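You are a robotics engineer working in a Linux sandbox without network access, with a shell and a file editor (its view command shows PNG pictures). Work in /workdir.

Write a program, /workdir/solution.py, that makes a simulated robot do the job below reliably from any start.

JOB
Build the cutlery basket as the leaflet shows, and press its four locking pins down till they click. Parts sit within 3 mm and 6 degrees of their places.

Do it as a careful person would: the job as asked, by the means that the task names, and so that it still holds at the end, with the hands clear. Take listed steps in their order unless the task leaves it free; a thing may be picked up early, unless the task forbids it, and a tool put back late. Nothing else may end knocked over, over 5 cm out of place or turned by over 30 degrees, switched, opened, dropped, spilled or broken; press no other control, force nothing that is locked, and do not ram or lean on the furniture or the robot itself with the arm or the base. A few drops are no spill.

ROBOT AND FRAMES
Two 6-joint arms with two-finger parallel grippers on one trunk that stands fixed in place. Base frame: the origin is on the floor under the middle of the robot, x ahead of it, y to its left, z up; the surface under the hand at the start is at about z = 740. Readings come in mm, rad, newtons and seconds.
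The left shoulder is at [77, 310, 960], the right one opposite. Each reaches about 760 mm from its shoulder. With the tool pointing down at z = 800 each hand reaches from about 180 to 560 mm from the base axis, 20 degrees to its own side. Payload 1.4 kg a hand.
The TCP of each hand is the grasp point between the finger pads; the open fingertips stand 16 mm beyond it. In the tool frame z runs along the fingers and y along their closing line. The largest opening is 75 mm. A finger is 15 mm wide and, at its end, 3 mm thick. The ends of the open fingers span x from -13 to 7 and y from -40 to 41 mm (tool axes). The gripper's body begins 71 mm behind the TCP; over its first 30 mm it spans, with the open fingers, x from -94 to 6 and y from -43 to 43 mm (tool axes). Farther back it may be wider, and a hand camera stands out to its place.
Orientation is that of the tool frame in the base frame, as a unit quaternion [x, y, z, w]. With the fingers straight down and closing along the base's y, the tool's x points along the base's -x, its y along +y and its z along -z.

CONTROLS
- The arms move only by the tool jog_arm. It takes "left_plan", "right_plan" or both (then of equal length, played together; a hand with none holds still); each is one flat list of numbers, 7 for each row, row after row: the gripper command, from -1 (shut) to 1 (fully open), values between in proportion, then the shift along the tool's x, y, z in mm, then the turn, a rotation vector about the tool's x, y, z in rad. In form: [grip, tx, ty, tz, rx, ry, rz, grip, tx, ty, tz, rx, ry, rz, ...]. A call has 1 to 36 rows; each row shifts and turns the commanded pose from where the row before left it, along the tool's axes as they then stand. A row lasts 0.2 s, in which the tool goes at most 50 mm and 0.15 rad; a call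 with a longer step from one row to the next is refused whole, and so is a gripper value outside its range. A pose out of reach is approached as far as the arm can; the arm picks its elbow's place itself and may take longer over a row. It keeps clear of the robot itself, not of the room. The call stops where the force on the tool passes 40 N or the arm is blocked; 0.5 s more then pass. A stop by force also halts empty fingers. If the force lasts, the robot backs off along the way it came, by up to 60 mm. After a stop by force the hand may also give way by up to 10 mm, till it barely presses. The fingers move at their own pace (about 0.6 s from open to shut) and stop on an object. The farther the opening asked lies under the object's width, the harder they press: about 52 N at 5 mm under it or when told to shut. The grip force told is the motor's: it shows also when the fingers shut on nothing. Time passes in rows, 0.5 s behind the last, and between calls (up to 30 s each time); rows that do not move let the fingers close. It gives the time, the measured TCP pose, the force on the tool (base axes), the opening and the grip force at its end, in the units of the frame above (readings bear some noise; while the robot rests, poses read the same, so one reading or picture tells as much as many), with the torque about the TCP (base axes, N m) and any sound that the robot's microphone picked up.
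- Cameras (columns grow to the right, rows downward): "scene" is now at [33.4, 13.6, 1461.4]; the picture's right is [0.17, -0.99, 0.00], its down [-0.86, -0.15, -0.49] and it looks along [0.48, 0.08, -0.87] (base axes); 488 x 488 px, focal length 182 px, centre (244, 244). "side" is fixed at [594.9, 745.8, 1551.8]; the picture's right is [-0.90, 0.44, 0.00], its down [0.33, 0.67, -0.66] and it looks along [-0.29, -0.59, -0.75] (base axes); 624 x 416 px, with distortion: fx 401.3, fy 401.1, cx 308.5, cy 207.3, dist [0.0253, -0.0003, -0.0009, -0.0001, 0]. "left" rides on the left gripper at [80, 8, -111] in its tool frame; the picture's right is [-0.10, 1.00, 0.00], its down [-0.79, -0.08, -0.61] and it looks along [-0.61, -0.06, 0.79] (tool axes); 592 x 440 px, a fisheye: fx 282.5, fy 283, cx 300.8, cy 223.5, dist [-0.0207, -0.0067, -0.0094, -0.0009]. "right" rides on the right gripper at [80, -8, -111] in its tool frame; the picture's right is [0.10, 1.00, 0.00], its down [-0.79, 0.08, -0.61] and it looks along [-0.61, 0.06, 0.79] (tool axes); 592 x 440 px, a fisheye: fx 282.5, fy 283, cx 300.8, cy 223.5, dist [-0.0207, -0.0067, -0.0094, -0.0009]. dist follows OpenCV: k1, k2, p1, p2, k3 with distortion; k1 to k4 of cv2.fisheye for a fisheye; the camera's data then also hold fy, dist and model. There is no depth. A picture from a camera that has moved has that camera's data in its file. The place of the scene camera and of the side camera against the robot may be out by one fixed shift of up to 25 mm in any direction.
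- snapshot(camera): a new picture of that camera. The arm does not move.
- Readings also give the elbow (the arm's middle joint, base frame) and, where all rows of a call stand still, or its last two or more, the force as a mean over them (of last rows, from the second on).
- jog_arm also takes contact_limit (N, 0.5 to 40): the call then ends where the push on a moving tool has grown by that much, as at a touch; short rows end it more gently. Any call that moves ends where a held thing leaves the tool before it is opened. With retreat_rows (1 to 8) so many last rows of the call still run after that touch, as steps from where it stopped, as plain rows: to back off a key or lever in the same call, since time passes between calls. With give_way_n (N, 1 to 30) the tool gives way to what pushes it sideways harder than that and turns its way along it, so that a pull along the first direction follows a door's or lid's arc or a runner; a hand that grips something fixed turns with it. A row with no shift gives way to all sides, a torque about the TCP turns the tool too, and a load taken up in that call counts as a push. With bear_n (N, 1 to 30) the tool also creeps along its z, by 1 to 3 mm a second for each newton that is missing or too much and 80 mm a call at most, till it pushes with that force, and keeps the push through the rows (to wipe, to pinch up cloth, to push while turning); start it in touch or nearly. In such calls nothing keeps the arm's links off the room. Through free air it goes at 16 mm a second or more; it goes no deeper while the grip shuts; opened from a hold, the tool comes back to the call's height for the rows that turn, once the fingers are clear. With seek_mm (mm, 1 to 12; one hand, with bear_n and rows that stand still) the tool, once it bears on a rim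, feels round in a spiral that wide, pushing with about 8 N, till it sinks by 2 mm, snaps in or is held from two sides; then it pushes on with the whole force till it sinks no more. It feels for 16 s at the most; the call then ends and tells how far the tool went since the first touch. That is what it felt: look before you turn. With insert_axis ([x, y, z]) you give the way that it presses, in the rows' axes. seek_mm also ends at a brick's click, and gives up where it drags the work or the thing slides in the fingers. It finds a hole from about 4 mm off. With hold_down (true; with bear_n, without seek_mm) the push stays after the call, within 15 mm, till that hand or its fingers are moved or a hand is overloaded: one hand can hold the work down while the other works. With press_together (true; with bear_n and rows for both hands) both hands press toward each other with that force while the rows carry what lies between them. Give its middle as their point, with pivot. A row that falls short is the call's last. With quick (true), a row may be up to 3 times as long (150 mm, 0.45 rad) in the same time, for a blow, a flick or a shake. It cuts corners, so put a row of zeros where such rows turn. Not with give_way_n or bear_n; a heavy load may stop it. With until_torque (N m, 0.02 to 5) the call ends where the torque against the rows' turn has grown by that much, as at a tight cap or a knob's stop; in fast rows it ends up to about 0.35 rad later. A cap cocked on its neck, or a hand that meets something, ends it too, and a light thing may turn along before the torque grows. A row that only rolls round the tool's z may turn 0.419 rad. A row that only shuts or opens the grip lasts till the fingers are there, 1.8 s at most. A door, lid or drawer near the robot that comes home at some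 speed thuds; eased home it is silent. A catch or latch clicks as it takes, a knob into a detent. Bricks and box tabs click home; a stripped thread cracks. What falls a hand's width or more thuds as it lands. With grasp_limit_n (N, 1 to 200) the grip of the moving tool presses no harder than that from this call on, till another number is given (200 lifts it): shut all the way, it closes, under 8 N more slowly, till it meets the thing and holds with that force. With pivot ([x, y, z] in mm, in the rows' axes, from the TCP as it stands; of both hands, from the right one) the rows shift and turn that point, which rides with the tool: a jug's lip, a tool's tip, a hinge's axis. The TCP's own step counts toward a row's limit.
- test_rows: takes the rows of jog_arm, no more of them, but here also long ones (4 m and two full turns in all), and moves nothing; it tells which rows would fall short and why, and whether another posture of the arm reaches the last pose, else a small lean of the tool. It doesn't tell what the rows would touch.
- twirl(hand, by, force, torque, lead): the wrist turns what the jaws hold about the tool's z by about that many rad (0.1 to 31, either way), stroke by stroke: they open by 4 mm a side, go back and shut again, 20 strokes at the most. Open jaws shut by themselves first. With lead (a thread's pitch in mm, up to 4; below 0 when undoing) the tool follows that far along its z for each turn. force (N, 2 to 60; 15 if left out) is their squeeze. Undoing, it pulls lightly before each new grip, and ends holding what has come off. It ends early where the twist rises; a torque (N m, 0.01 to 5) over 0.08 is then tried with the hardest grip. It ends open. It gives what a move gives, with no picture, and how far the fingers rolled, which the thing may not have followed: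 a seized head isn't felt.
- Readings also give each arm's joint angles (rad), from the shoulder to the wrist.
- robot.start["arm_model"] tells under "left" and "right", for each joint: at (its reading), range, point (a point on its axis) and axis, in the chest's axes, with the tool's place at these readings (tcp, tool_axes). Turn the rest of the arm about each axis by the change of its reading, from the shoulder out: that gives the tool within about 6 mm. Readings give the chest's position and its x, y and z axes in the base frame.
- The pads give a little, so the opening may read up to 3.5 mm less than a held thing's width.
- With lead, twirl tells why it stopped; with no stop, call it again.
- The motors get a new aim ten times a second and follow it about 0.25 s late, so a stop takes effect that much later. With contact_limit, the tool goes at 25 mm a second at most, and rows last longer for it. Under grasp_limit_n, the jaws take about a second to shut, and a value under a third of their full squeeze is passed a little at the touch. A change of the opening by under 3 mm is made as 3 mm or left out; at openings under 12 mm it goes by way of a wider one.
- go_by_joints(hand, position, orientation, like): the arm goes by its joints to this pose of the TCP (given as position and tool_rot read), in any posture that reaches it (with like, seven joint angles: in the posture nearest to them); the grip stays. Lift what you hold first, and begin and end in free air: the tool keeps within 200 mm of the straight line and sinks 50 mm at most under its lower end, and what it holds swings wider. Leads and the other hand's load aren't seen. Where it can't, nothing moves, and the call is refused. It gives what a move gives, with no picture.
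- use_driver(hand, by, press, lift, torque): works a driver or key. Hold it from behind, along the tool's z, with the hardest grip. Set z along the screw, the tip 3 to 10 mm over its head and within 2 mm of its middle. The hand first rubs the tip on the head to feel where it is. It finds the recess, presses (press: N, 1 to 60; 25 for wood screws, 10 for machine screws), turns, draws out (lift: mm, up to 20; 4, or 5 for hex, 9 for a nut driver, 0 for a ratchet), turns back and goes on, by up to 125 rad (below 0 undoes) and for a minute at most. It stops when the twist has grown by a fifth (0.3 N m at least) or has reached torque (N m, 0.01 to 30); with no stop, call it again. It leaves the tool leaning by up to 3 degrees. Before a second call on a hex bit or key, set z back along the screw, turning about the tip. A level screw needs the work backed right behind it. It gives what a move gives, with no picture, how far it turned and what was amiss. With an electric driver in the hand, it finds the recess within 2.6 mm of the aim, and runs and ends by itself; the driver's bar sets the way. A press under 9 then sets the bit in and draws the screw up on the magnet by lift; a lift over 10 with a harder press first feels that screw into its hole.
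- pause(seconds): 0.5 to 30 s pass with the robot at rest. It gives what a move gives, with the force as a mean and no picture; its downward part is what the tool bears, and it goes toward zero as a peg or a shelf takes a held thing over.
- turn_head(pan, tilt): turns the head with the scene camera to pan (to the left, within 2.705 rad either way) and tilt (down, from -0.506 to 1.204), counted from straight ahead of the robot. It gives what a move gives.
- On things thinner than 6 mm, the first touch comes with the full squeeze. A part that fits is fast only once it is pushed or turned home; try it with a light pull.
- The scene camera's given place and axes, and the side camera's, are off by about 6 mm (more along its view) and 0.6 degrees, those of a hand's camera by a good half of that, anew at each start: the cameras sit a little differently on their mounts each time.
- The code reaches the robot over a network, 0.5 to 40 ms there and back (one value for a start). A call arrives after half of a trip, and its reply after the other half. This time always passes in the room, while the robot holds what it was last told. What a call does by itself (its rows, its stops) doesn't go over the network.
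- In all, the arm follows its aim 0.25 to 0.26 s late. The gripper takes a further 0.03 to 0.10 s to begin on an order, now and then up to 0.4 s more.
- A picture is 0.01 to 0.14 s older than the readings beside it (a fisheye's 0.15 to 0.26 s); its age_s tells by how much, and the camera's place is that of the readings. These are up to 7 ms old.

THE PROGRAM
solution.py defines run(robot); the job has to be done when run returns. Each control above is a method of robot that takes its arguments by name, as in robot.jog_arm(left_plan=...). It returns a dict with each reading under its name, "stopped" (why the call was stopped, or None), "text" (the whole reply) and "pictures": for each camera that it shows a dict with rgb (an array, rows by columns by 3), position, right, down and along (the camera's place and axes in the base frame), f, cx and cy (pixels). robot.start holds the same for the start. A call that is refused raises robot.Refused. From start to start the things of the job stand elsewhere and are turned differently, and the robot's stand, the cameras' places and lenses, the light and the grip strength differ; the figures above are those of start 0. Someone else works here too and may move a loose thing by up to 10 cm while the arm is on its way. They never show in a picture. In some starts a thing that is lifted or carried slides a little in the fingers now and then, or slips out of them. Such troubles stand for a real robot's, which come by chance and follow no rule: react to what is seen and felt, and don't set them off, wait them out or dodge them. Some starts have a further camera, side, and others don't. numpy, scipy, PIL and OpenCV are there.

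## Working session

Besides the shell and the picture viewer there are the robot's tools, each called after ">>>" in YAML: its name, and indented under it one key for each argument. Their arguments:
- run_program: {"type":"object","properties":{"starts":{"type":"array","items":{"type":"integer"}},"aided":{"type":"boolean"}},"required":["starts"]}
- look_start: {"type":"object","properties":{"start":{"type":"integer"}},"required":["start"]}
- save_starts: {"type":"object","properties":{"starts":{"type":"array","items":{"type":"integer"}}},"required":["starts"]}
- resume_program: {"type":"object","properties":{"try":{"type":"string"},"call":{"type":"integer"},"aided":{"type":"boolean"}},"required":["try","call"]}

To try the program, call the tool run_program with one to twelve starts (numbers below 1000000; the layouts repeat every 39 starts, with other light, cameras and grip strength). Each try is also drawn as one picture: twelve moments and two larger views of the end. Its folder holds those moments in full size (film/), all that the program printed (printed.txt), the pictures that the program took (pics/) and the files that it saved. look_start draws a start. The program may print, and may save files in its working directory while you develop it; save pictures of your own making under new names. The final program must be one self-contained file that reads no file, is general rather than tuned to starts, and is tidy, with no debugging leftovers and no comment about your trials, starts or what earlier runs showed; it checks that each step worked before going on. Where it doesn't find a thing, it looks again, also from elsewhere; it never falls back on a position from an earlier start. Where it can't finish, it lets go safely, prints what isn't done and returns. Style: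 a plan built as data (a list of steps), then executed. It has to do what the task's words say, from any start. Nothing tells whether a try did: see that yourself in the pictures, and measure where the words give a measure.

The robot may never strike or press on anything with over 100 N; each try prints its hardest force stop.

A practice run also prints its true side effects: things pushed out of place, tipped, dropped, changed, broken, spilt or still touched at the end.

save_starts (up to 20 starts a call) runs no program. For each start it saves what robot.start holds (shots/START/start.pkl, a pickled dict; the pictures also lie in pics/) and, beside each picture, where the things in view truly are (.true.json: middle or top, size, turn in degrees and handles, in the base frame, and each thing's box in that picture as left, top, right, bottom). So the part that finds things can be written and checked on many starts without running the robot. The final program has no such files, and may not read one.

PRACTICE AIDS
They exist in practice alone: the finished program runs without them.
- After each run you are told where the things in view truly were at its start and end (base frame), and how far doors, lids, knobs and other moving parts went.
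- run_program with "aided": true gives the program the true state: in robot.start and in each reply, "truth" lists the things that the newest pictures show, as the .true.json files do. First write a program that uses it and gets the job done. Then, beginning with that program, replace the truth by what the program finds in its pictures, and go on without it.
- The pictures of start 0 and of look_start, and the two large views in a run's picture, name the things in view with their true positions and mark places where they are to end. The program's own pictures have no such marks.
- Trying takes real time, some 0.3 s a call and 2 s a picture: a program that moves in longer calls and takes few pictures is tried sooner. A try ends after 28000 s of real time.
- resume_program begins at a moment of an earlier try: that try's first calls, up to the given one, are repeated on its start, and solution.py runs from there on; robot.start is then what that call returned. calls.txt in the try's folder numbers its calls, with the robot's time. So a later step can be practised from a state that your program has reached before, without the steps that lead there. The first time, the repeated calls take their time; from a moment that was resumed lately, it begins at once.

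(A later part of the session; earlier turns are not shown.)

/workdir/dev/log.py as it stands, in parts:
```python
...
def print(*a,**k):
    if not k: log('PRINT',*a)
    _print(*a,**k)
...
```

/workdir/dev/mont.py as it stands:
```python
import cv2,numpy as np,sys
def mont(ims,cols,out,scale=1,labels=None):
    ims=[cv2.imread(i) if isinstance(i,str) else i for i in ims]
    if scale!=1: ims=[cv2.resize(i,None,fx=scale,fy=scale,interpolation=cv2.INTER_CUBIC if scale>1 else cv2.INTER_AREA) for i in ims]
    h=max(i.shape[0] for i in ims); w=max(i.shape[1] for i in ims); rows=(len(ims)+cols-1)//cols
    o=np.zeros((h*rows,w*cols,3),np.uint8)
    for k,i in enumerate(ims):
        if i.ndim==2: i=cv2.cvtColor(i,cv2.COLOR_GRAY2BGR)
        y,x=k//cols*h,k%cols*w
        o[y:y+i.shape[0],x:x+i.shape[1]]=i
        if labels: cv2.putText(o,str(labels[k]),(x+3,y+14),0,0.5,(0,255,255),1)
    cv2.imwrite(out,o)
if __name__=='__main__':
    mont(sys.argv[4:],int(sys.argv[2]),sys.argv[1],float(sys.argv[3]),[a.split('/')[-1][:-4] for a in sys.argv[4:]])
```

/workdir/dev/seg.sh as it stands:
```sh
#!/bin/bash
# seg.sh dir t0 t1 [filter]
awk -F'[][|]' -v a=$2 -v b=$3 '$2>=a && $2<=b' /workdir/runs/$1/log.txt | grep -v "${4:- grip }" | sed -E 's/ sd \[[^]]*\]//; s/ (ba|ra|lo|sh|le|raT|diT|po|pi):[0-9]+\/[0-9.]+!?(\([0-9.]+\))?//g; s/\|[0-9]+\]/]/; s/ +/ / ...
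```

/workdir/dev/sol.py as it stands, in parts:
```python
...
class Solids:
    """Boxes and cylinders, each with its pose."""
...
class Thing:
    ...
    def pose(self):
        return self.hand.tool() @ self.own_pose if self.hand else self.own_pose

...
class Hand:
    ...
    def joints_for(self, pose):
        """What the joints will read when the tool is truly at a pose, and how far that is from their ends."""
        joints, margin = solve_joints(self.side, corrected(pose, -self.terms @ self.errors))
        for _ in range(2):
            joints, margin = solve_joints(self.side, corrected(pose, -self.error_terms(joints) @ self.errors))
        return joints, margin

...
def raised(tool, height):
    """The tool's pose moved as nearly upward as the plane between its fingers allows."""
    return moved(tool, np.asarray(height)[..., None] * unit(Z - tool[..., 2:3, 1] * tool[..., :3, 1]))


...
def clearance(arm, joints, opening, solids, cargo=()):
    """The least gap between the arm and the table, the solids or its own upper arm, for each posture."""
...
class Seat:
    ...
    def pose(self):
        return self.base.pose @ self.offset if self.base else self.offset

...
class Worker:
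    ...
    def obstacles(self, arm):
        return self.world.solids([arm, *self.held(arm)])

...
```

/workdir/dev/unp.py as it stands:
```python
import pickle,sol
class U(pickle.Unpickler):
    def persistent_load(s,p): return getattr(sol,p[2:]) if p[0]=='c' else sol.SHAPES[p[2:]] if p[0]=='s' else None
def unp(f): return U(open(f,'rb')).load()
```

```bash
cd /workdir && dev/seg.sh 019_start11 770 880 | cut -c1-140; cd runs/019_start11; python3 ../../dev/mont.py /tmp/m.png 3 0.75 v151.jpg v152.jpg v155.jpg v156.jpg v157.jpg v158.jpg v159.jpg v160.jpg v161.jpg
```

```text
[771] run 22 [0.4 -1.5 1.4] 
[774] FIT pin seat [546.5 -121.5 800.] basket
[777] v149 r pi*:70/0.21! rel [3.5 0.9 115.9] in [41.4 0. 82.6] t-e [-0.9 -11.9 -4.] tilt 17
[783] v150 l pi*:61/0.60(1.8) rel [6.1 -9.8 116.3] in [51. -1.1 77.5] t-e [4.9 -10. -2.9] tilt 16
[786] run 0 [2.6 -0.2 4.9] 
[786] v151 r pi*:72/0.21! rel [-0.5 -2.3 89.1] in [50.9 -1.1 77.5] t-e [5.4 -9.5 -3.] tilt 15
[786] v152 l pi*:57/0.53(1.0) rel [-0.7 -1.6 88.7] in [50.6 -1.2 78.3] t-e [4.7 -9.6 -2.5] tilt 15
[789] run 0 [0.1 -0.3 1.4] 
[789] v153 r pi*:72/0.22! rel [0.8 -0.3 88.7] in [50.6 -1.2 78.4] t-e [4.8 -9.2 -2.5] tilt 15
[789] v154 l pi*:57/0.62 rel [0.4 -0.1 88.4] in [50.6 -0.9 78.8] t-e [4.6 -9.4 -2.1] tilt 15
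[792] run 9 [-0.4 -0.3 0.3] 
[794] push 3 [542.6 -121.8 856.8] F [1.6 0.6 -0.1]
[794] v155 r pi*:59/0.26! rel [2.7 -3.5 67.8] in [50.6 -0.9 78.9] t-e [3.8 -9.8 -1.5] tilt 16
[794] v156 l pi*:41/0.71 rel [2.7 -3.7 67.9] in [50.4 -0.8 79.] t-e [3.8 -9.8 -2.6] tilt 16
[795] push 0 [543.3 -121.4 857.8] F [1.6 -0.4 -0.1]
[798] push 3 [540.5 -125.2 837.6] F [-0.3 -0.3 0.4]
[798] v157 r pi*:46/0.31! rel [4.4 -6.2 48.9] in [50.3 -0.8 79.1] t-e [3.7 -9.1 -1.6] tilt 16
[798] v158 l pi*:23/0.66 rel [4.5 -6.7 49.1] in [50.4 -0.8 79.] t-e [4. -9. -2.7] tilt 16
[800] push 0 [540.7 -123.3 838.7] F [-0.1 0.2 0.5]
[804] push 2 [543.1 -131.6 793.5] F [-0.8 -1.7 3.7]
[805] push 0 [543.6 -131.5 793.9] F [-1.3 -1.7 2.]
[808] v159 l rel [-0. -0. 5.] t-e [-2.8 -16.9 -6.5] tilt 1
[808] v160 r rel [-0. -0. 5.] t-e [-2.7 -16.8 -6.5] tilt 1
[808] PRINT Setback: the pin isn't where it was
[812] SEEK pin [546.8 -118.8 794.1]
[824] v161 r rel [-0. -0. 5.] t-e [-2.7 -16.8 -6.5] tilt 1
[828] v162 r rel [-0. -0. 5.] t-e [-2.7 -16.8 -6.5] tilt 1
[828] sweep pin 0 True [545.1 -132.4 786.6] 0.7
[828] FOUND pin [546.1 -134.3 786.5]
[832] RECON basket [1.5 -2.7 -0.]
[832] v163 r t-e [-0.9 -1.7 -1.] tilt 5
[835] run 0 [1.2 2.3 -2.] 
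[835] v164 r t-e [-0.9 -1.4 -1.] tilt 5
[838] run 0 [0.6 0.3 2.1] 
[838] v165 r t-e [-0.9 -1.3 -1.1] tilt 5
[842] run 22 [-0.7 1.6 -0.2] 
[846] FIT pin seat [546. -117.8 799.] basket
[851] TRUEMOVE rail tray [517. -272. 762.] [534. -273. 762.]
[851] v166 r pi*:70/0.76(1.1) rel [0.4 -0.9 112.8] in [55. 0.9 74.4] t-e [-3.3 -1.9 -1.2] tilt 2
[858] RECON rail tray [15.5 -5.9 -0.1]
[858] v167 l pi*:49/0.71(3.0) rel [1.7 -4.1 112.5] in [56. 0.9 72.5] t-e [-1.5 -0.3 -1.9] tilt 2
[861] run 0 [0.7 1.7 5.5] 
[861] v168 r pi*:63/0.71 rel [-0.1 -1.9 87.9] in [56. 0.7 72.3] t-e [-1.8 0.3 -1.3] tilt 2
[861] v169 l pi*:47/0.74 rel [0.2 -2.2 88.1] in [56.2 0.8 72.] t-e [-1.5 0.7 -1.4] tilt 2
[864] run 0 [-1.2 1.8 -0.2] 
[864] v170 r pi*:64/0.72 rel [1.8 1.6 89.8] in [56.2 0.7 72.] t-e [-0.9 0.3 -1.1] tilt 1
[864] v171 l pi*:47/0.79 rel [2. 1.5 89.9] in [56.3 0.7 71.8] t-e [-0.8 0.6 -1.2] tilt 1
[867] run 0 [-0.1 0. 0.7] 
[867] v172 r pi*:63/0.68 rel [0.4 0.3 87.7] in [56.3 0.7 71.7] t-e [-1.4 1.2 -2.] tilt 1
[867] v173 l pi*:47/0.74 rel [0.4 0.2 87.8] in [56.3 0.7 71.7] t-e [-1.3 1.3 -2.] tilt 1
[871] run 9 [-0.4 -0.1 -0.4] 
[872] push 3 [544.1 -118.4 856.4] F [2.8 0.4 1.1]
[872] v174 r pi*:49/0.70 rel [1.5 -2.1 68.2] in [56.2 0.6 71.9] t-e [-1.5 1.5 -1.3] tilt 1
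[872] v175 l pi*:34/0.68(1.2) rel [0.7 -1.5 68.] in [55.6 0.6 72.6] t-e [-1.9 0.9 -1.1] tilt 1
[874] push 0 [545.3 -117.1 857.] F [1.2 0.9 -0.7]
[877] push 3 [543.9 -117.2 844.9] F [2.4 0.8 0.7]
[877] RECON pin [-2.4 3.4 -0.4]
[877] v176 r pi*:43/0.73 rel [1.6 -1.8 56.8] in [55.3 0.6 72.9] t-e [-2.4 0.6 -1.] tilt 2
[877] v177 l pi*:26/0.72 rel [1.3 -1.6 56.8] in [55.1 0.6 73.1] t-e [-2.4 0.4 -0.9] tilt 2
[879] push 0 [545.3 -117. 846.2] F [1.8 0.2 -1.1]
```

View /tmp/m.png

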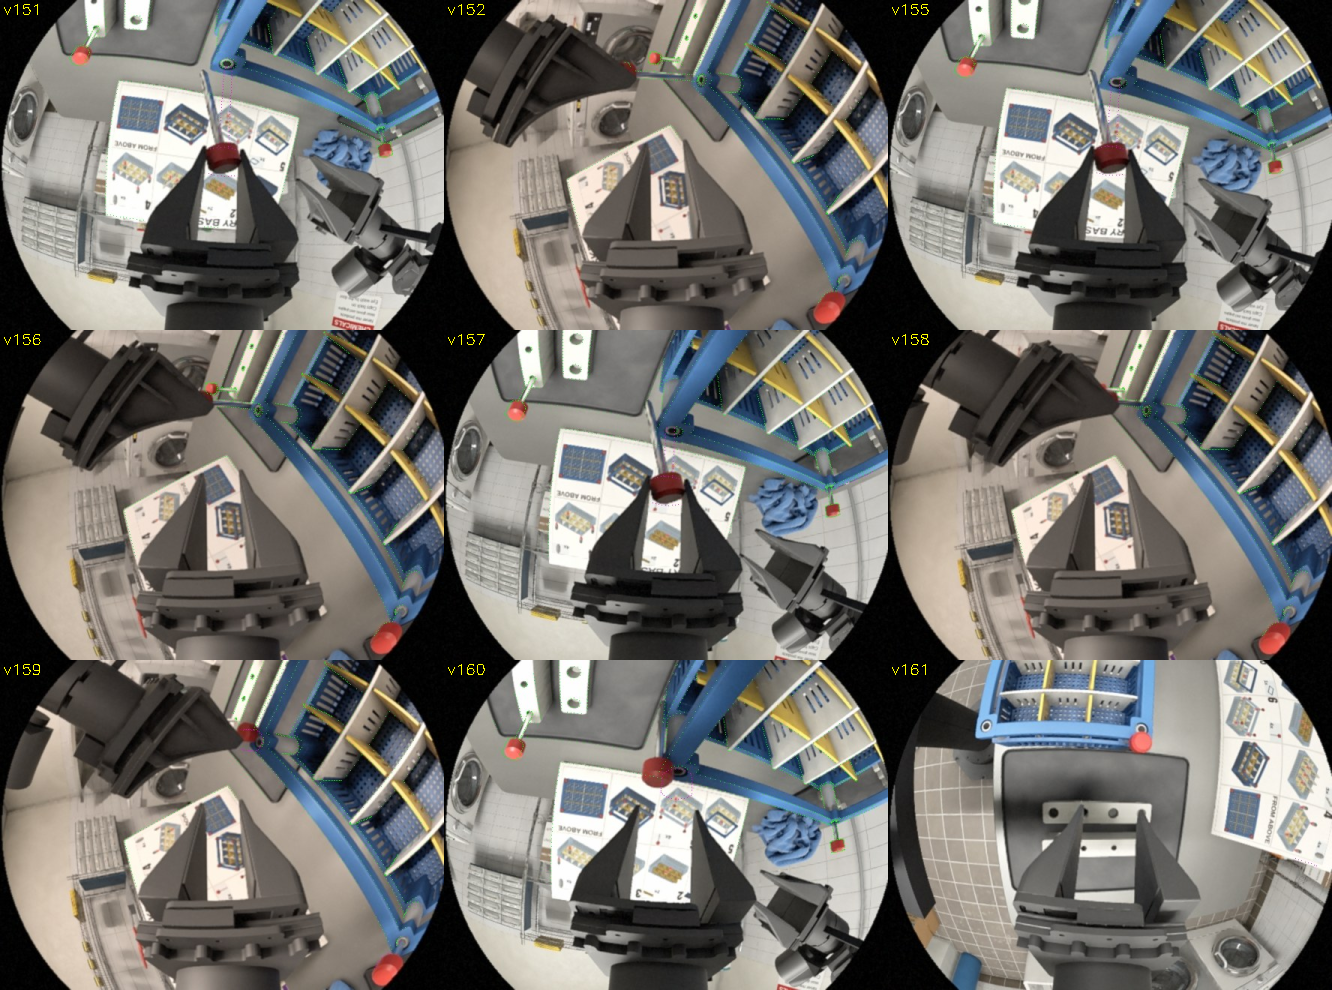

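```bash
cd /workdir && dev/seg.sh 019_start37 1112 1185 | cut -c1-150 | grep -v "^\[11[78].*run\|push"; dev/seg.sh 019_start8 708 730 | cut -c1-150|head -8; python3 dev/mont.py /tmp/m.png 3 0.75 runs/019_start37/v22{4,6,7,9}.jpg runs/019_start8/v11{7,9}.jpg
```

```text
[1115] v220 r pi*:45/0.58 rel [2.2 -1.8 50.3] in [42.8 -0.4 82.9] t-e [-1.2 -1.5 -1.2] tilt 0
[1115] v221 l pi*:21/0.52 rel [2.1 -1.6 50.3] in [42.8 -0.4 83.] t-e [-1.2 -1.5 -1.2] tilt 0
[1124] v222 l rel [-0. -0. 27.5] t-e [-1.2 -0.6 0.6] tilt 0
[1124] v223 r rel [-0.1 -0.1 28.9] t-e [-1.2 -0.7 -0.8] tilt 0
[1134] TRUEMOVE rail tray [483. -371. 762.] [483. -366. 762.]
[1134] v224 r t-e [-0.6 -0. -0.5] tilt 4
[1137] run 0 [-0.9 -2.3 2.1] 
[1137] v225 r t-e [-0.7 -0.1 -0.4] tilt 4
[1140] run 0 [-0.8 -0.8 0.2] 
[1140] v226 r t-e [-0.7 0. -0.4] tilt 4
[1144] run 22 [-2.6 -2. -13.9] 
[1144] PRINT Setback: the fingers don't get round the pin
[1153] v227 r t-e [0.2 -2.9 -0.3] tilt 4
[1156] run 0 [0. -1.4 -1.7] 
[1156] RECON rail tray [-1.5 7.2 -0.]
[1156] v228 r t-e [0.4 -2. -0.3] tilt 4
[1158] run 0 [-0.7 -0.6 -0.] 
[1158] v229 r t-e [0.5 -2. -0.3] tilt 4
[1163] run 22 [-1.8 -0.2 -7.1] 
[1163] PRINT Setback: the fingers don't get round the pin
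[1172] v230 r t-e [-0.1 0.5 -0.5] tilt 4
[1175] v231 r t-e [-0. 0.5 -0.4] tilt 4
[1178] v232 r t-e [0.1 0.5 -0.3] tilt 4
[1185] FIT pin seat [320.4 -158.9 799.2] basket
[708] run 22 [-1. 2.5 -10.5] 
[708] PRINT Setback: the fingers don't get round the post
[728] v120 r t-e [0.2 -1.2 -1.3] tilt 0
```

View /tmp/m.png

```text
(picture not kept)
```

```bash
cd /workdir && sed -n '/^class Fit/,$p' src/c_view.py; cat dev/rp.py
```

```text
class Fit:
    """A shape fitted to a picture: the step from the guess, and what the edges tell of it."""
    step: np.ndarray
    weight: np.ndarray
    pull: np.ndarray
    points: int = 0
    support: float = 0.0
    used: bool = False

    @property
    def leap(self):
        return norm(self.step[:3]) / 2 + 100 * norm(self.step[3:5])


def merit(fits):
    """How well some fits bear out a guess, from 0 to 1; a few edge points prove little."""
    return sum(fit.points * fit.support for fit in fits) / (20 + sum(fit.points for fit in fits))


class View:
    """A picture from a hand's fisheye camera."""
    STEP = 0.5

    def __init__(self, picture):
        self.rgb = cv2.GaussianBlur(np.asarray(picture["rgb"], np.float32), (0, 0), 0.6)
        self.focal = np.array([picture["f"], picture["fy"]])
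        self.centre = np.array([picture["cx"], picture["cy"]])
        self.dist = picture["dist"]
        axes = rot(rotvec(np.transpose([picture["right"], picture["down"], picture["along"]])))
        self.pose = self.told_pose = frame(axes, picture["position"])
        self.hand, self.opening = None, 0.0
        rows, columns = np.indices(self.rgb.shape[:2])
        self.lens = (np.hypot(columns - self.centre[0], rows - self.centre[1]) < 277).astype(np.float32)
        self.lens[:2] = self.lens[-2:] = self.lens[:, :2] = self.lens[:, -2:] = 0
        self.free = self.lens

    def project(self, points):
        """Pixels of points that are given in the camera's frame."""
        radius = np.hypot(points[..., 0], points[..., 1]) + 1e-9
        angle = np.minimum(np.arctan2(radius, points[..., 2]), 1.25)
        bent = angle * np.polyval([*self.dist[::-1], 1], angle * angle)
        return self.centre + self.focal * points[..., :2] * (bent / radius)[..., None]

    def pixels(self, points):
        return self.project(apply(inverse(self.pose), points))

    @staticmethod
    def sample(image, pixels):
        flat = pixels.reshape(-1, 2).astype(np.float32)
        padded = np.vstack([flat, np.zeros((-len(flat) % 256 or 256, 2), np.float32)]).reshape(-1, 256, 2)
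        values = cv2.remap(image, padded, None, cv2.INTER_LINEAR)
        return values.reshape((-1,) + image.shape[2:])[:len(flat)].reshape(pixels.shape[:-1] + image.shape[2:])

    def outline(self, shape, pose, others, mask):
        """A shape's edge points in sight: pixel, normal, pixels per step of the pose, and their rows."""
        eye = self.pose[:3, 3]
        local = inverse(pose) @ self.pose
        rows = shape.outline(local[:3, 3])
        place, tangent, out = rows[:, :3], rows[:, 3:6], rows[:, 6:9]
        sight = unit(local[:3, 3] - place)
        across = np.cross(sight, tangent)
        steep = norm(across) > 0.2
        across = unit(across) * np.sign(dot(across, out))[:, None]
        pixel, ahead, aside = (self.project(apply(inverse(local), p)) for p in (place, place + tangent / 4, place + across / 4))
        normal = unit((ahead - pixel)[:, ::-1] * [1, -1])
        gain = 4 * dot(aside - pixel, normal)
        normal *= np.sign(gain)[:, None]
        keep = steep & (self.sample(mask, pixel) > 0.99)
        probe = apply(pose, place + 0.4 * across + 1.5 * sight)
        keep[keep] = ~Solids([(shape, pose)]).hide(eye, probe[keep], -0.1)
        keep[keep] = ~others.hide(eye, probe[keep], 0.6)
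        slopes = abs(gain)[:, None] * np.hstack([across, np.cross(place, across)])
        return pixel[keep], normal[keep], slopes[keep], rows[keep]

    def edges_near(self, pixel, normal, colours, reach, mask):
        """For each offset along the normals, the nearest edge of the right look and its strength."""
        offsets = np.arange(-reach - 2, reach + 2.1, self.STEP)
        places = pixel[:, None] + offsets[:, None] * normal[:, None]
        rgb = self.sample(self.rgb, places)
        contrast = np.zeros((len(pixel), len(offsets) - 6))
        slope = np.zeros_like(contrast)
        for colour in np.unique(colours):
            mine = colours == colour
            line = rgb[mine]
            inside, outside = line[:, :-6], line[:, 6:]
            if colour in (GREY, STEEL):
                slope[mine] = norm(line[:, 2:-4] - line[:, 4:-2])
                plain = np.clip((0.42 - np.ptp(inside, axis=-1) / (inside.max(-1) + 20)) / 0.12, 0, 1)
                contrast[mine] = 2.4 * slope[mine] * plain / (np.maximum(inside, outside).mean(-1) + 25)
            else:
                amount = tint(line, colour)
                slope[mine] = amount[:, 2:-4] - amount[:, 4:-2]
                level = np.maximum(abs(amount[:, :-6]), abs(amount[:, 6:]))
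                coloured = np.clip(amount[:, :-6] / (inside.max(-1) + 15) / 0.15 - 1, 0, 1) if colour < WHITE else 1
                contrast[mine] = 2 * slope[mine] * coloured / (level + 25)
        left, middle, right = slope[:, :-2], slope[:, 1:-1], slope[:, 2:]
        strength = np.clip((contrast[:, 1:-1] - 0.07) / 0.2, 0, 1)
        peak = (middle >= left) & (middle > right) & (strength > 0) & (self.sample(mask, places[:, 4:-4]) > 0.99)
        place = offsets[4:-4] + self.STEP * (right - left) / (2 * np.maximum(2 * middle - left - right, 1e-6))
        index = np.arange(peak.shape[1])
        before = np.maximum.accumulate(np.where(peak, index, -999), axis=1)
        after = np.minimum.accumulate(np.where(peak, index, 999)[:, ::-1], axis=1)[:, ::-1]
        nearest = np.clip(np.where(index - before < after - index, before, after), 0, index[-1])
        return np.take_along_axis(place * peak, nearest, 1), np.take_along_axis(strength * peak, nearest, 1)

    def fit(self, shape, pose, cov, others, mask=None):
        """Fits a shape's edges, starting from a pose that is known as well as cov tells."""
        mask = self.free if mask is None else mask
        root, found, dice = root_of(cov), np.zeros(6), np.random.default_rng(0)
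        for spread in (1.0, 0.25, 0.0):
            pixel, normal, slopes, rows = self.outline(shape, nudged(pose, root @ found), others, mask)
            if len(pixel) < 6:
                return Fit(np.zeros(6), np.zeros((6, 6)), np.zeros(6))
            gains = slopes @ root
            doubt = spread * np.percentile(norm(gains), 80)
            reach = int(np.clip(3 * doubt + 3, 3, 50))
            places, strengths = self.edges_near(pixel, normal, rows[:, 9], reach, mask)
            tries = found + 1.3 * spread * dice.normal(size=(int(np.clip(10 * doubt, 1, 70)), 6))
            tries[0] = found
            products = (gains[:, :, None] * gains[:, None]).reshape(-1, 36)
            points = np.arange(len(pixel))
            worth = min(1.0, 60 / len(pixel))
            for blur in np.geomspace(max(1.2, 0.7 * doubt), 0.7, 9 if spread else 4):
                shifts = (tries - found) @ gains.T
                index = np.clip(np.rint((shifts + reach) / self.STEP).astype(int), 0, places.shape[1] - 1)
                edge = places[points, index]
                near = strengths[points, index] * np.exp(-0.5 * ((edge - shifts) / (1.3 * blur)) ** 2)
                weights = near * worth / blur ** 2
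                pulls = (weights * (edge + gains @ found)) @ gains
                tries = np.linalg.solve((weights @ products).reshape(-1, 6, 6) + np.eye(6), pulls[..., None])[..., 0]
            best = np.argmax(worth * near.sum(1) - 0.4 * dot(tries, tries))
            guess, found = root @ found, tries[best]
        weights = weights[best]
        return Fit(root @ found, slopes.T @ (weights[:, None] * slopes), (weights * (edge[best] + slopes @ guess)) @ slopes,
                   len(pixel), near[best].mean())


"""Replay of recorded pictures."""
from ds import *
from fake import Fake
def pictures(d):
    for f in sorted(glob.glob(f'/workdir/runs/{d}/pics/*.png'),key=lambda f:int(f.split('/')[-1].split('_')[0])):
        n,side=f.split('/')[-1][:-4].split('_')
        if int(n) and side in('left','right'):
            p=json.load(open(f[:-3]+'json')); p['rgb']=cv2.imread(f)[...,::-1]; yield side,p
def job_of(d):
    s=int(d.split('start')[1]); J=Job(Fake(s if s<42 else s%39)); J.pics=pictures(d); J.s=s%39
    def snap(opening=75):
        side,p=next(J.pics); arm=J.left if side=='left' else J.right
        arm.opening=opening; return J.world.view_of(arm,p)
    J.snap=snap
    J.scan=lambda arm,targets,*a,**k:[snap() for _ in targets]
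    for a in J.arms: a.reset_aim=lambda:0
    return J
def errors(J):
    T=[tpose(t) for t in truth_of(J.s)]; out={}
    for t in J.world.things:
        c=[P for k,P in T if k==t.kind and 'tray' not in k]
        if c and not t.lost: out.setdefault(t.kind,[]).append(min(((t.place-P[:3,3]) for P in c),key=norm))
    return {k:np.mean(v,0) for k,v in out.items()}
```

```bash
cd /workdir && for s in 1 37 3; do grep "TAKE pin\|TRUEMOVE rail\|TEXT the\|FIT pin" runs/019_start$s/log.txt | cut -c1-170 | sed -E 's/ +/ /g'; echo; done; cd dev; python3 - <<'EOF'
from sol import *
from unp import unp
import glob
np.set_printoptions(precision=2,suppress=True,linewidth=200)
for d in ('019_start37','019_start8'):
  for f in sorted(glob.glob(f'/workdir/runs/{d}/job*.pkl')):
    J=unp(f); e=J.errand; a=e.arm; w=J.world
    near={th.kind:clearance(a,a.joints,a.opening,Solids([(th.shape,th.pose)])).round(1) for th in w.things[::-1]}
    k=min(near,key=near.get)
    print(f[-20:],e.thing.kind,a.side,a.joints,'aim-q',a.aim-a.joints,k,near[k],'stand',clearance(a,a.joints,a.opening,Solids(w.fixtures)).round(),'all',clearance(a,a.joints,a.opening,J.obstacles(a)).round(1))
EOF
```

```text
[648|360] TAKE pin right cost 2.1 at [ 512.8 -366. 749.4] tool z [0.46, -0.13, -0.88] phi -30 grip [-5.6 0. 93.7] 40 q [-0.1 0.5 1.7 0.4 1.7 0. ]
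[665|369] FIT pin seat [ 521.1 -128.9 798.3] basket
[699|396] TAKE pin right cost 3.1 at [ 475.7 -364.8 749.3] tool z [0.63, -0.14, -0.76] phi -40 grip [-6.2 0. 92.7] 40 q [-0.2 0.3 2.2 -0.1 1.6 0. ]
[710|399] TRUEMOVE rail tray [ 435. -340. 762.] [ 448. -341. 762.]
[720|404] FIT pin seat [521.6 52.9 798.3] basket
[756|434] TAKE pin right cost 1.8 at [ 425.4 -366.4 749.2] tool z [0.33, -0.06, -0.94] phi -20 grip [-4.9 0. 94.6] 40 q [-0.2 0.3 2. 0.5 1.6 0. ]
[767|437] TRUEMOVE rail tray [ 448. -341. 762.] [ 448. -333. 762.]
[778|442] FIT pin seat [269.2 51.1 799.1] basket
[825|479] TAKE pin right cost 1.7 at [ 378.6 -357.4 748.3] tool z [0.16, -0.01, -0.99] phi -10 grip [-4. 0. 95.4] 40 q [-0.2 0.3 2. 0.6 1.6 -0. ]
[839|482] TRUEMOVE rail tray [ 448. -333. 762.] [ 448. -325. 762.]
[849|487] FIT pin seat [ 270.3 -131.1 799.5] basket
[853|489] TRUEMOVE rail tray [ 448. -325. 762.] [ 449. -313. 762.]

[956|500] TAKE pin right cost 3.7 at [ 513.1 -422.5 749.1] tool z [0.74, -0.19, -0.65] phi -50 grip [-6.5 0. 91.6] 40 q [-0.3 0.5 2.1 -0.2 1.5 -0. ]
[975|509] FIT pin seat [503.3 92.1 798.9] basket
[1012|539] TAKE pin right cost 2.1 at [ 413.1 -421. 749.4] tool z [0.28, -0.14, -0.95] phi -20 grip [-4.9 0. 94.6] 40 q [-0.3 0.4 1.9 0.6 1.6 0.2]
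[1023|542] TRUEMOVE rail tray [ 485. -390. 762.] [ 482. -376. 762.]
[1036|549] FIT pin seat [ 500.6 -159.8 798.5] basket
[1039|551] TRUEMOVE rail tray [ 482. -376. 762.] [ 483. -371. 762.]
[1067|573] TAKE pin right cost 2.2 at [ 462.1 -404.4 748.7] tool z [0.46, -0.1, -0.88] phi -30 grip [-5.6 0. 93.7] 40 q [-0.3 0.4 1.9 0.4 1.5 -0. ]
[1089|581] FIT pin seat [321. 94.4 799.7] basket
[1124|608] TAKE pin right cost 2.2 at [ 562.4 -404.8 748.3] tool z [0.29, -0.11, -0.95] phi -20 grip [-4.9 0. 94.6] 40 q [-0.2 1. 0.9 1. 1.6 0. ]
[1134|611] TRUEMOVE rail tray [ 483. -371. 762.] [ 483. -366. 762.]
[1149|621] TAKE pin right cost 2.5 at [ 561.8 -405.2 748.2] tool z [0.26, 0.1, -0.96] phi -20 grip [-4.9 0. 94.6] 40 q [-0.2 1. 0.9 1.1 1.4 -0.7]
[1168|633] TAKE pin right cost 2.9 at [ 559.1 -397.6 748.4] tool z [0.19, -0.34, -0.92] phi -20 grip [-4.9 0. 94.6] 40 q [-0.1 1. 0.9 1. 1.9 0.6]
[1185|642] FIT pin seat [ 320.4 -158.9 799.2] basket
[1190|644] TRUEMOVE rail tray [ 483. -366. 762.] [ 483. -361. 762.]

[710|392] TAKE pin right cost 1.8 at [ 406.5 -416.7 749.1] tool z [0.32, -0.09, -0.94] phi -20 grip [-4.9 0. 94.6] 40 q [-0.4 0.3 2.1 0.4 1.6 -0.1]
[735|402] FIT pin seat [ 488.2 -190. 798.2] basket
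[739|404] TRUEMOVE rail tray [ 476. -398. 762.] [ 477. -383. 762.]
[770|429] TAKE pin right cost 2.8 at [ 555.1 -417. 748.8] tool z [0.61, -0.08, -0.79] phi -40 grip [-6.2 0. 92.7] 40 q [-0.2 0.6 1.8 0.1 1.5 -0.2]
[795|439] FIT pin seat [486.7 62.1 798.7] basket
[834|472] TAKE pin right cost 1.7 at [ 473.6 -406.6 748.6] tool z [0.16, -0.04, -0.99] phi -10 grip [-4. 0. 95.4] 40 q [-0.3 0.6 1.5 0.8 1.6 0. ]
[845|475] TRUEMOVE rail tray [ 477. -383. 762.] [ 495. -386. 762.]
[858|482] FIT pin seat [ 304.6 -191.3 798.7] basket
[862|484] TRUEMOVE rail tray [ 495. -386. 762.] [ 495. -373. 762.]
[894|509] TAKE pin right cost 1.8 at [ 525.5 -401.6 748.3] tool z [0.34, -0.03, -0.94] phi -20 grip [-4.9 0. 94.6] 40 q [-0.2 0.6 1.5 0.6 1.5 -0.2]
[916|517] FIT pin seat [304. 61.1 799.1] basket
[980|556] TRUEMOVE rail tray [ 495. -373. 762.] [ 495. -359. 762.]

9_start37/job116.pkl post right [ 0.04  0.76  1.84 -0.1   1.24 -0.39] aim-q [ 0.01  0.04  0.01 -0.01  0.01 -0.01] rail tray 0.2 stand 11.0 all 0.2
9_start37/job459.pkl rail right [ 0.    0.83  1.13  1.26  1.54 -0.02] aim-q [0. 0. 0. 0. 0. 0.] rail -7.9 stand 107.0 all 102.7
9_start37/job616.pkl pin right [-0.15  0.93  0.98  0.94  1.65  0.05] aim-q [ 0.   -0.    0.01 -0.01  0.01 -0.01] rail tray 55.8 stand 98.0 all 6.5
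9_start37/job628.pkl pin right [-0.15  0.99  0.88  1.07  1.44 -0.7 ] aim-q [ 0.01 -0.01  0.02 -0.02  0.01 -0.02] rail tray 48.6 stand 91.0 all 6.8
19_start8/job335.pkl post left [ 1.14  1.08  0.91  0.56  1.44 -0.1 ] aim-q [ 0.01  0.03  0.02 -0.02  0.01 -0.01] post 9.0 stand 49.0 all 9.0
019_start8/job96.pkl post right [ 0.63  0.56  1.96  0.95  2.17 -1.08] aim-q [-0.   -0.03 -0.01  0.01 -0.01 -0.01] post 14.7 stand 79.0 all 14.7
```

```bash
cd /workdir/dev; python3 - <<'EOF'
from sol import *
from unp import unp
np.set_printoptions(precision=3,suppress=True,linewidth=200)
for f in ('019_start37/job616.pkl','019_start37/job628.pkl','019_start8/job335.pkl','019_start37/job116.pkl'):
    J=unp('/workdir/runs/'+f); e=J.errand; a=e.arm
    g=e.thing.pose@e.grip
    print(f); print(' q',a.joints,'\n goal-q',a.joints_for(g)[0]-a.joints,'\n hover-goal',a.joints_for(raised(g,22))[0]-a.joints_for(g)[0],'\n runs',a.runs,'\n aim-goal',a.aim-a.joints_for(g)[0],'\n lags',a.lags[0],a.lags[1])
EOF
```

```text
019_start37/job616.pkl
 q [-0.147  0.929  0.978  0.942  1.653  0.051] 
 goal-q [-0.005  0.025  0.006 -0.009 -0.004 -0.004] 
 hover-goal [ 0.004 -0.01  -0.069  0.079  0.001  0.003] 
 runs [-0.012  0.02  -0.08   0.08  -0.02   0.02 ] 
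 aim-goal [ 0.009 -0.028  0.006 -0.004  0.014 -0.008] 
 lags [-0.009 -0.027 -0.015 -0.003 -0.012 -0.01 ] [0.008 0.016 0.004 0.013 0.013 0.009]
019_start37/job628.pkl
 q [-0.154  0.991  0.88   1.067  1.438 -0.696] 
 goal-q [-0.002  0.013  0.002 -0.001 -0.003 -0.005] 
 hover-goal [ 0.002 -0.011 -0.066  0.077  0.001  0.002] 
 runs [-0.012  0.02  -0.08   0.079 -0.02   0.02 ] 
 aim-goal [ 0.007 -0.02   0.018 -0.015  0.013 -0.011] 
 lags [-0.009 -0.02  -0.015 -0.015 -0.012 -0.01 ] [0.007 0.021 0.019 0.013 0.013 0.009]
019_start8/job335.pkl
 q [ 1.137  1.082  0.912  0.555  1.44  -0.099] 
 goal-q [-0.001  0.013  0.013 -0.013 -0.003 -0.001] 
 hover-goal [-0.001 -0.024 -0.041  0.066 -0.    -0.001] 
 runs [-0.012 -0.02  -0.05   0.066 -0.02   0.02 ] 
 aim-goal [ 0.007  0.013  0.004 -0.007  0.013 -0.011] 
 lags [-0.009 -0.021 -0.015 -0.007 -0.012 -0.011] [0.007 0.014 0.003 0.013 0.013 0.011]
019_start37/job116.pkl
 q [ 0.039  0.756  1.839 -0.096  1.244 -0.388] 
 goal-q [ 0.     0.018  0.001  0.006 -0.002  0.001] 
 hover-goal [-0.    -0.058 -0.006  0.064 -0.    -0.   ] 
 runs [-0.012 -0.049 -0.025  0.061 -0.02   0.02 ] 
 aim-goal [ 0.006  0.019  0.011 -0.018  0.01  -0.015] 
 lags [-0.009 -0.021 -0.015 -0.019 -0.012 -0.013] [0.006 0.019 0.012 0.013 0.01  0.007]
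```

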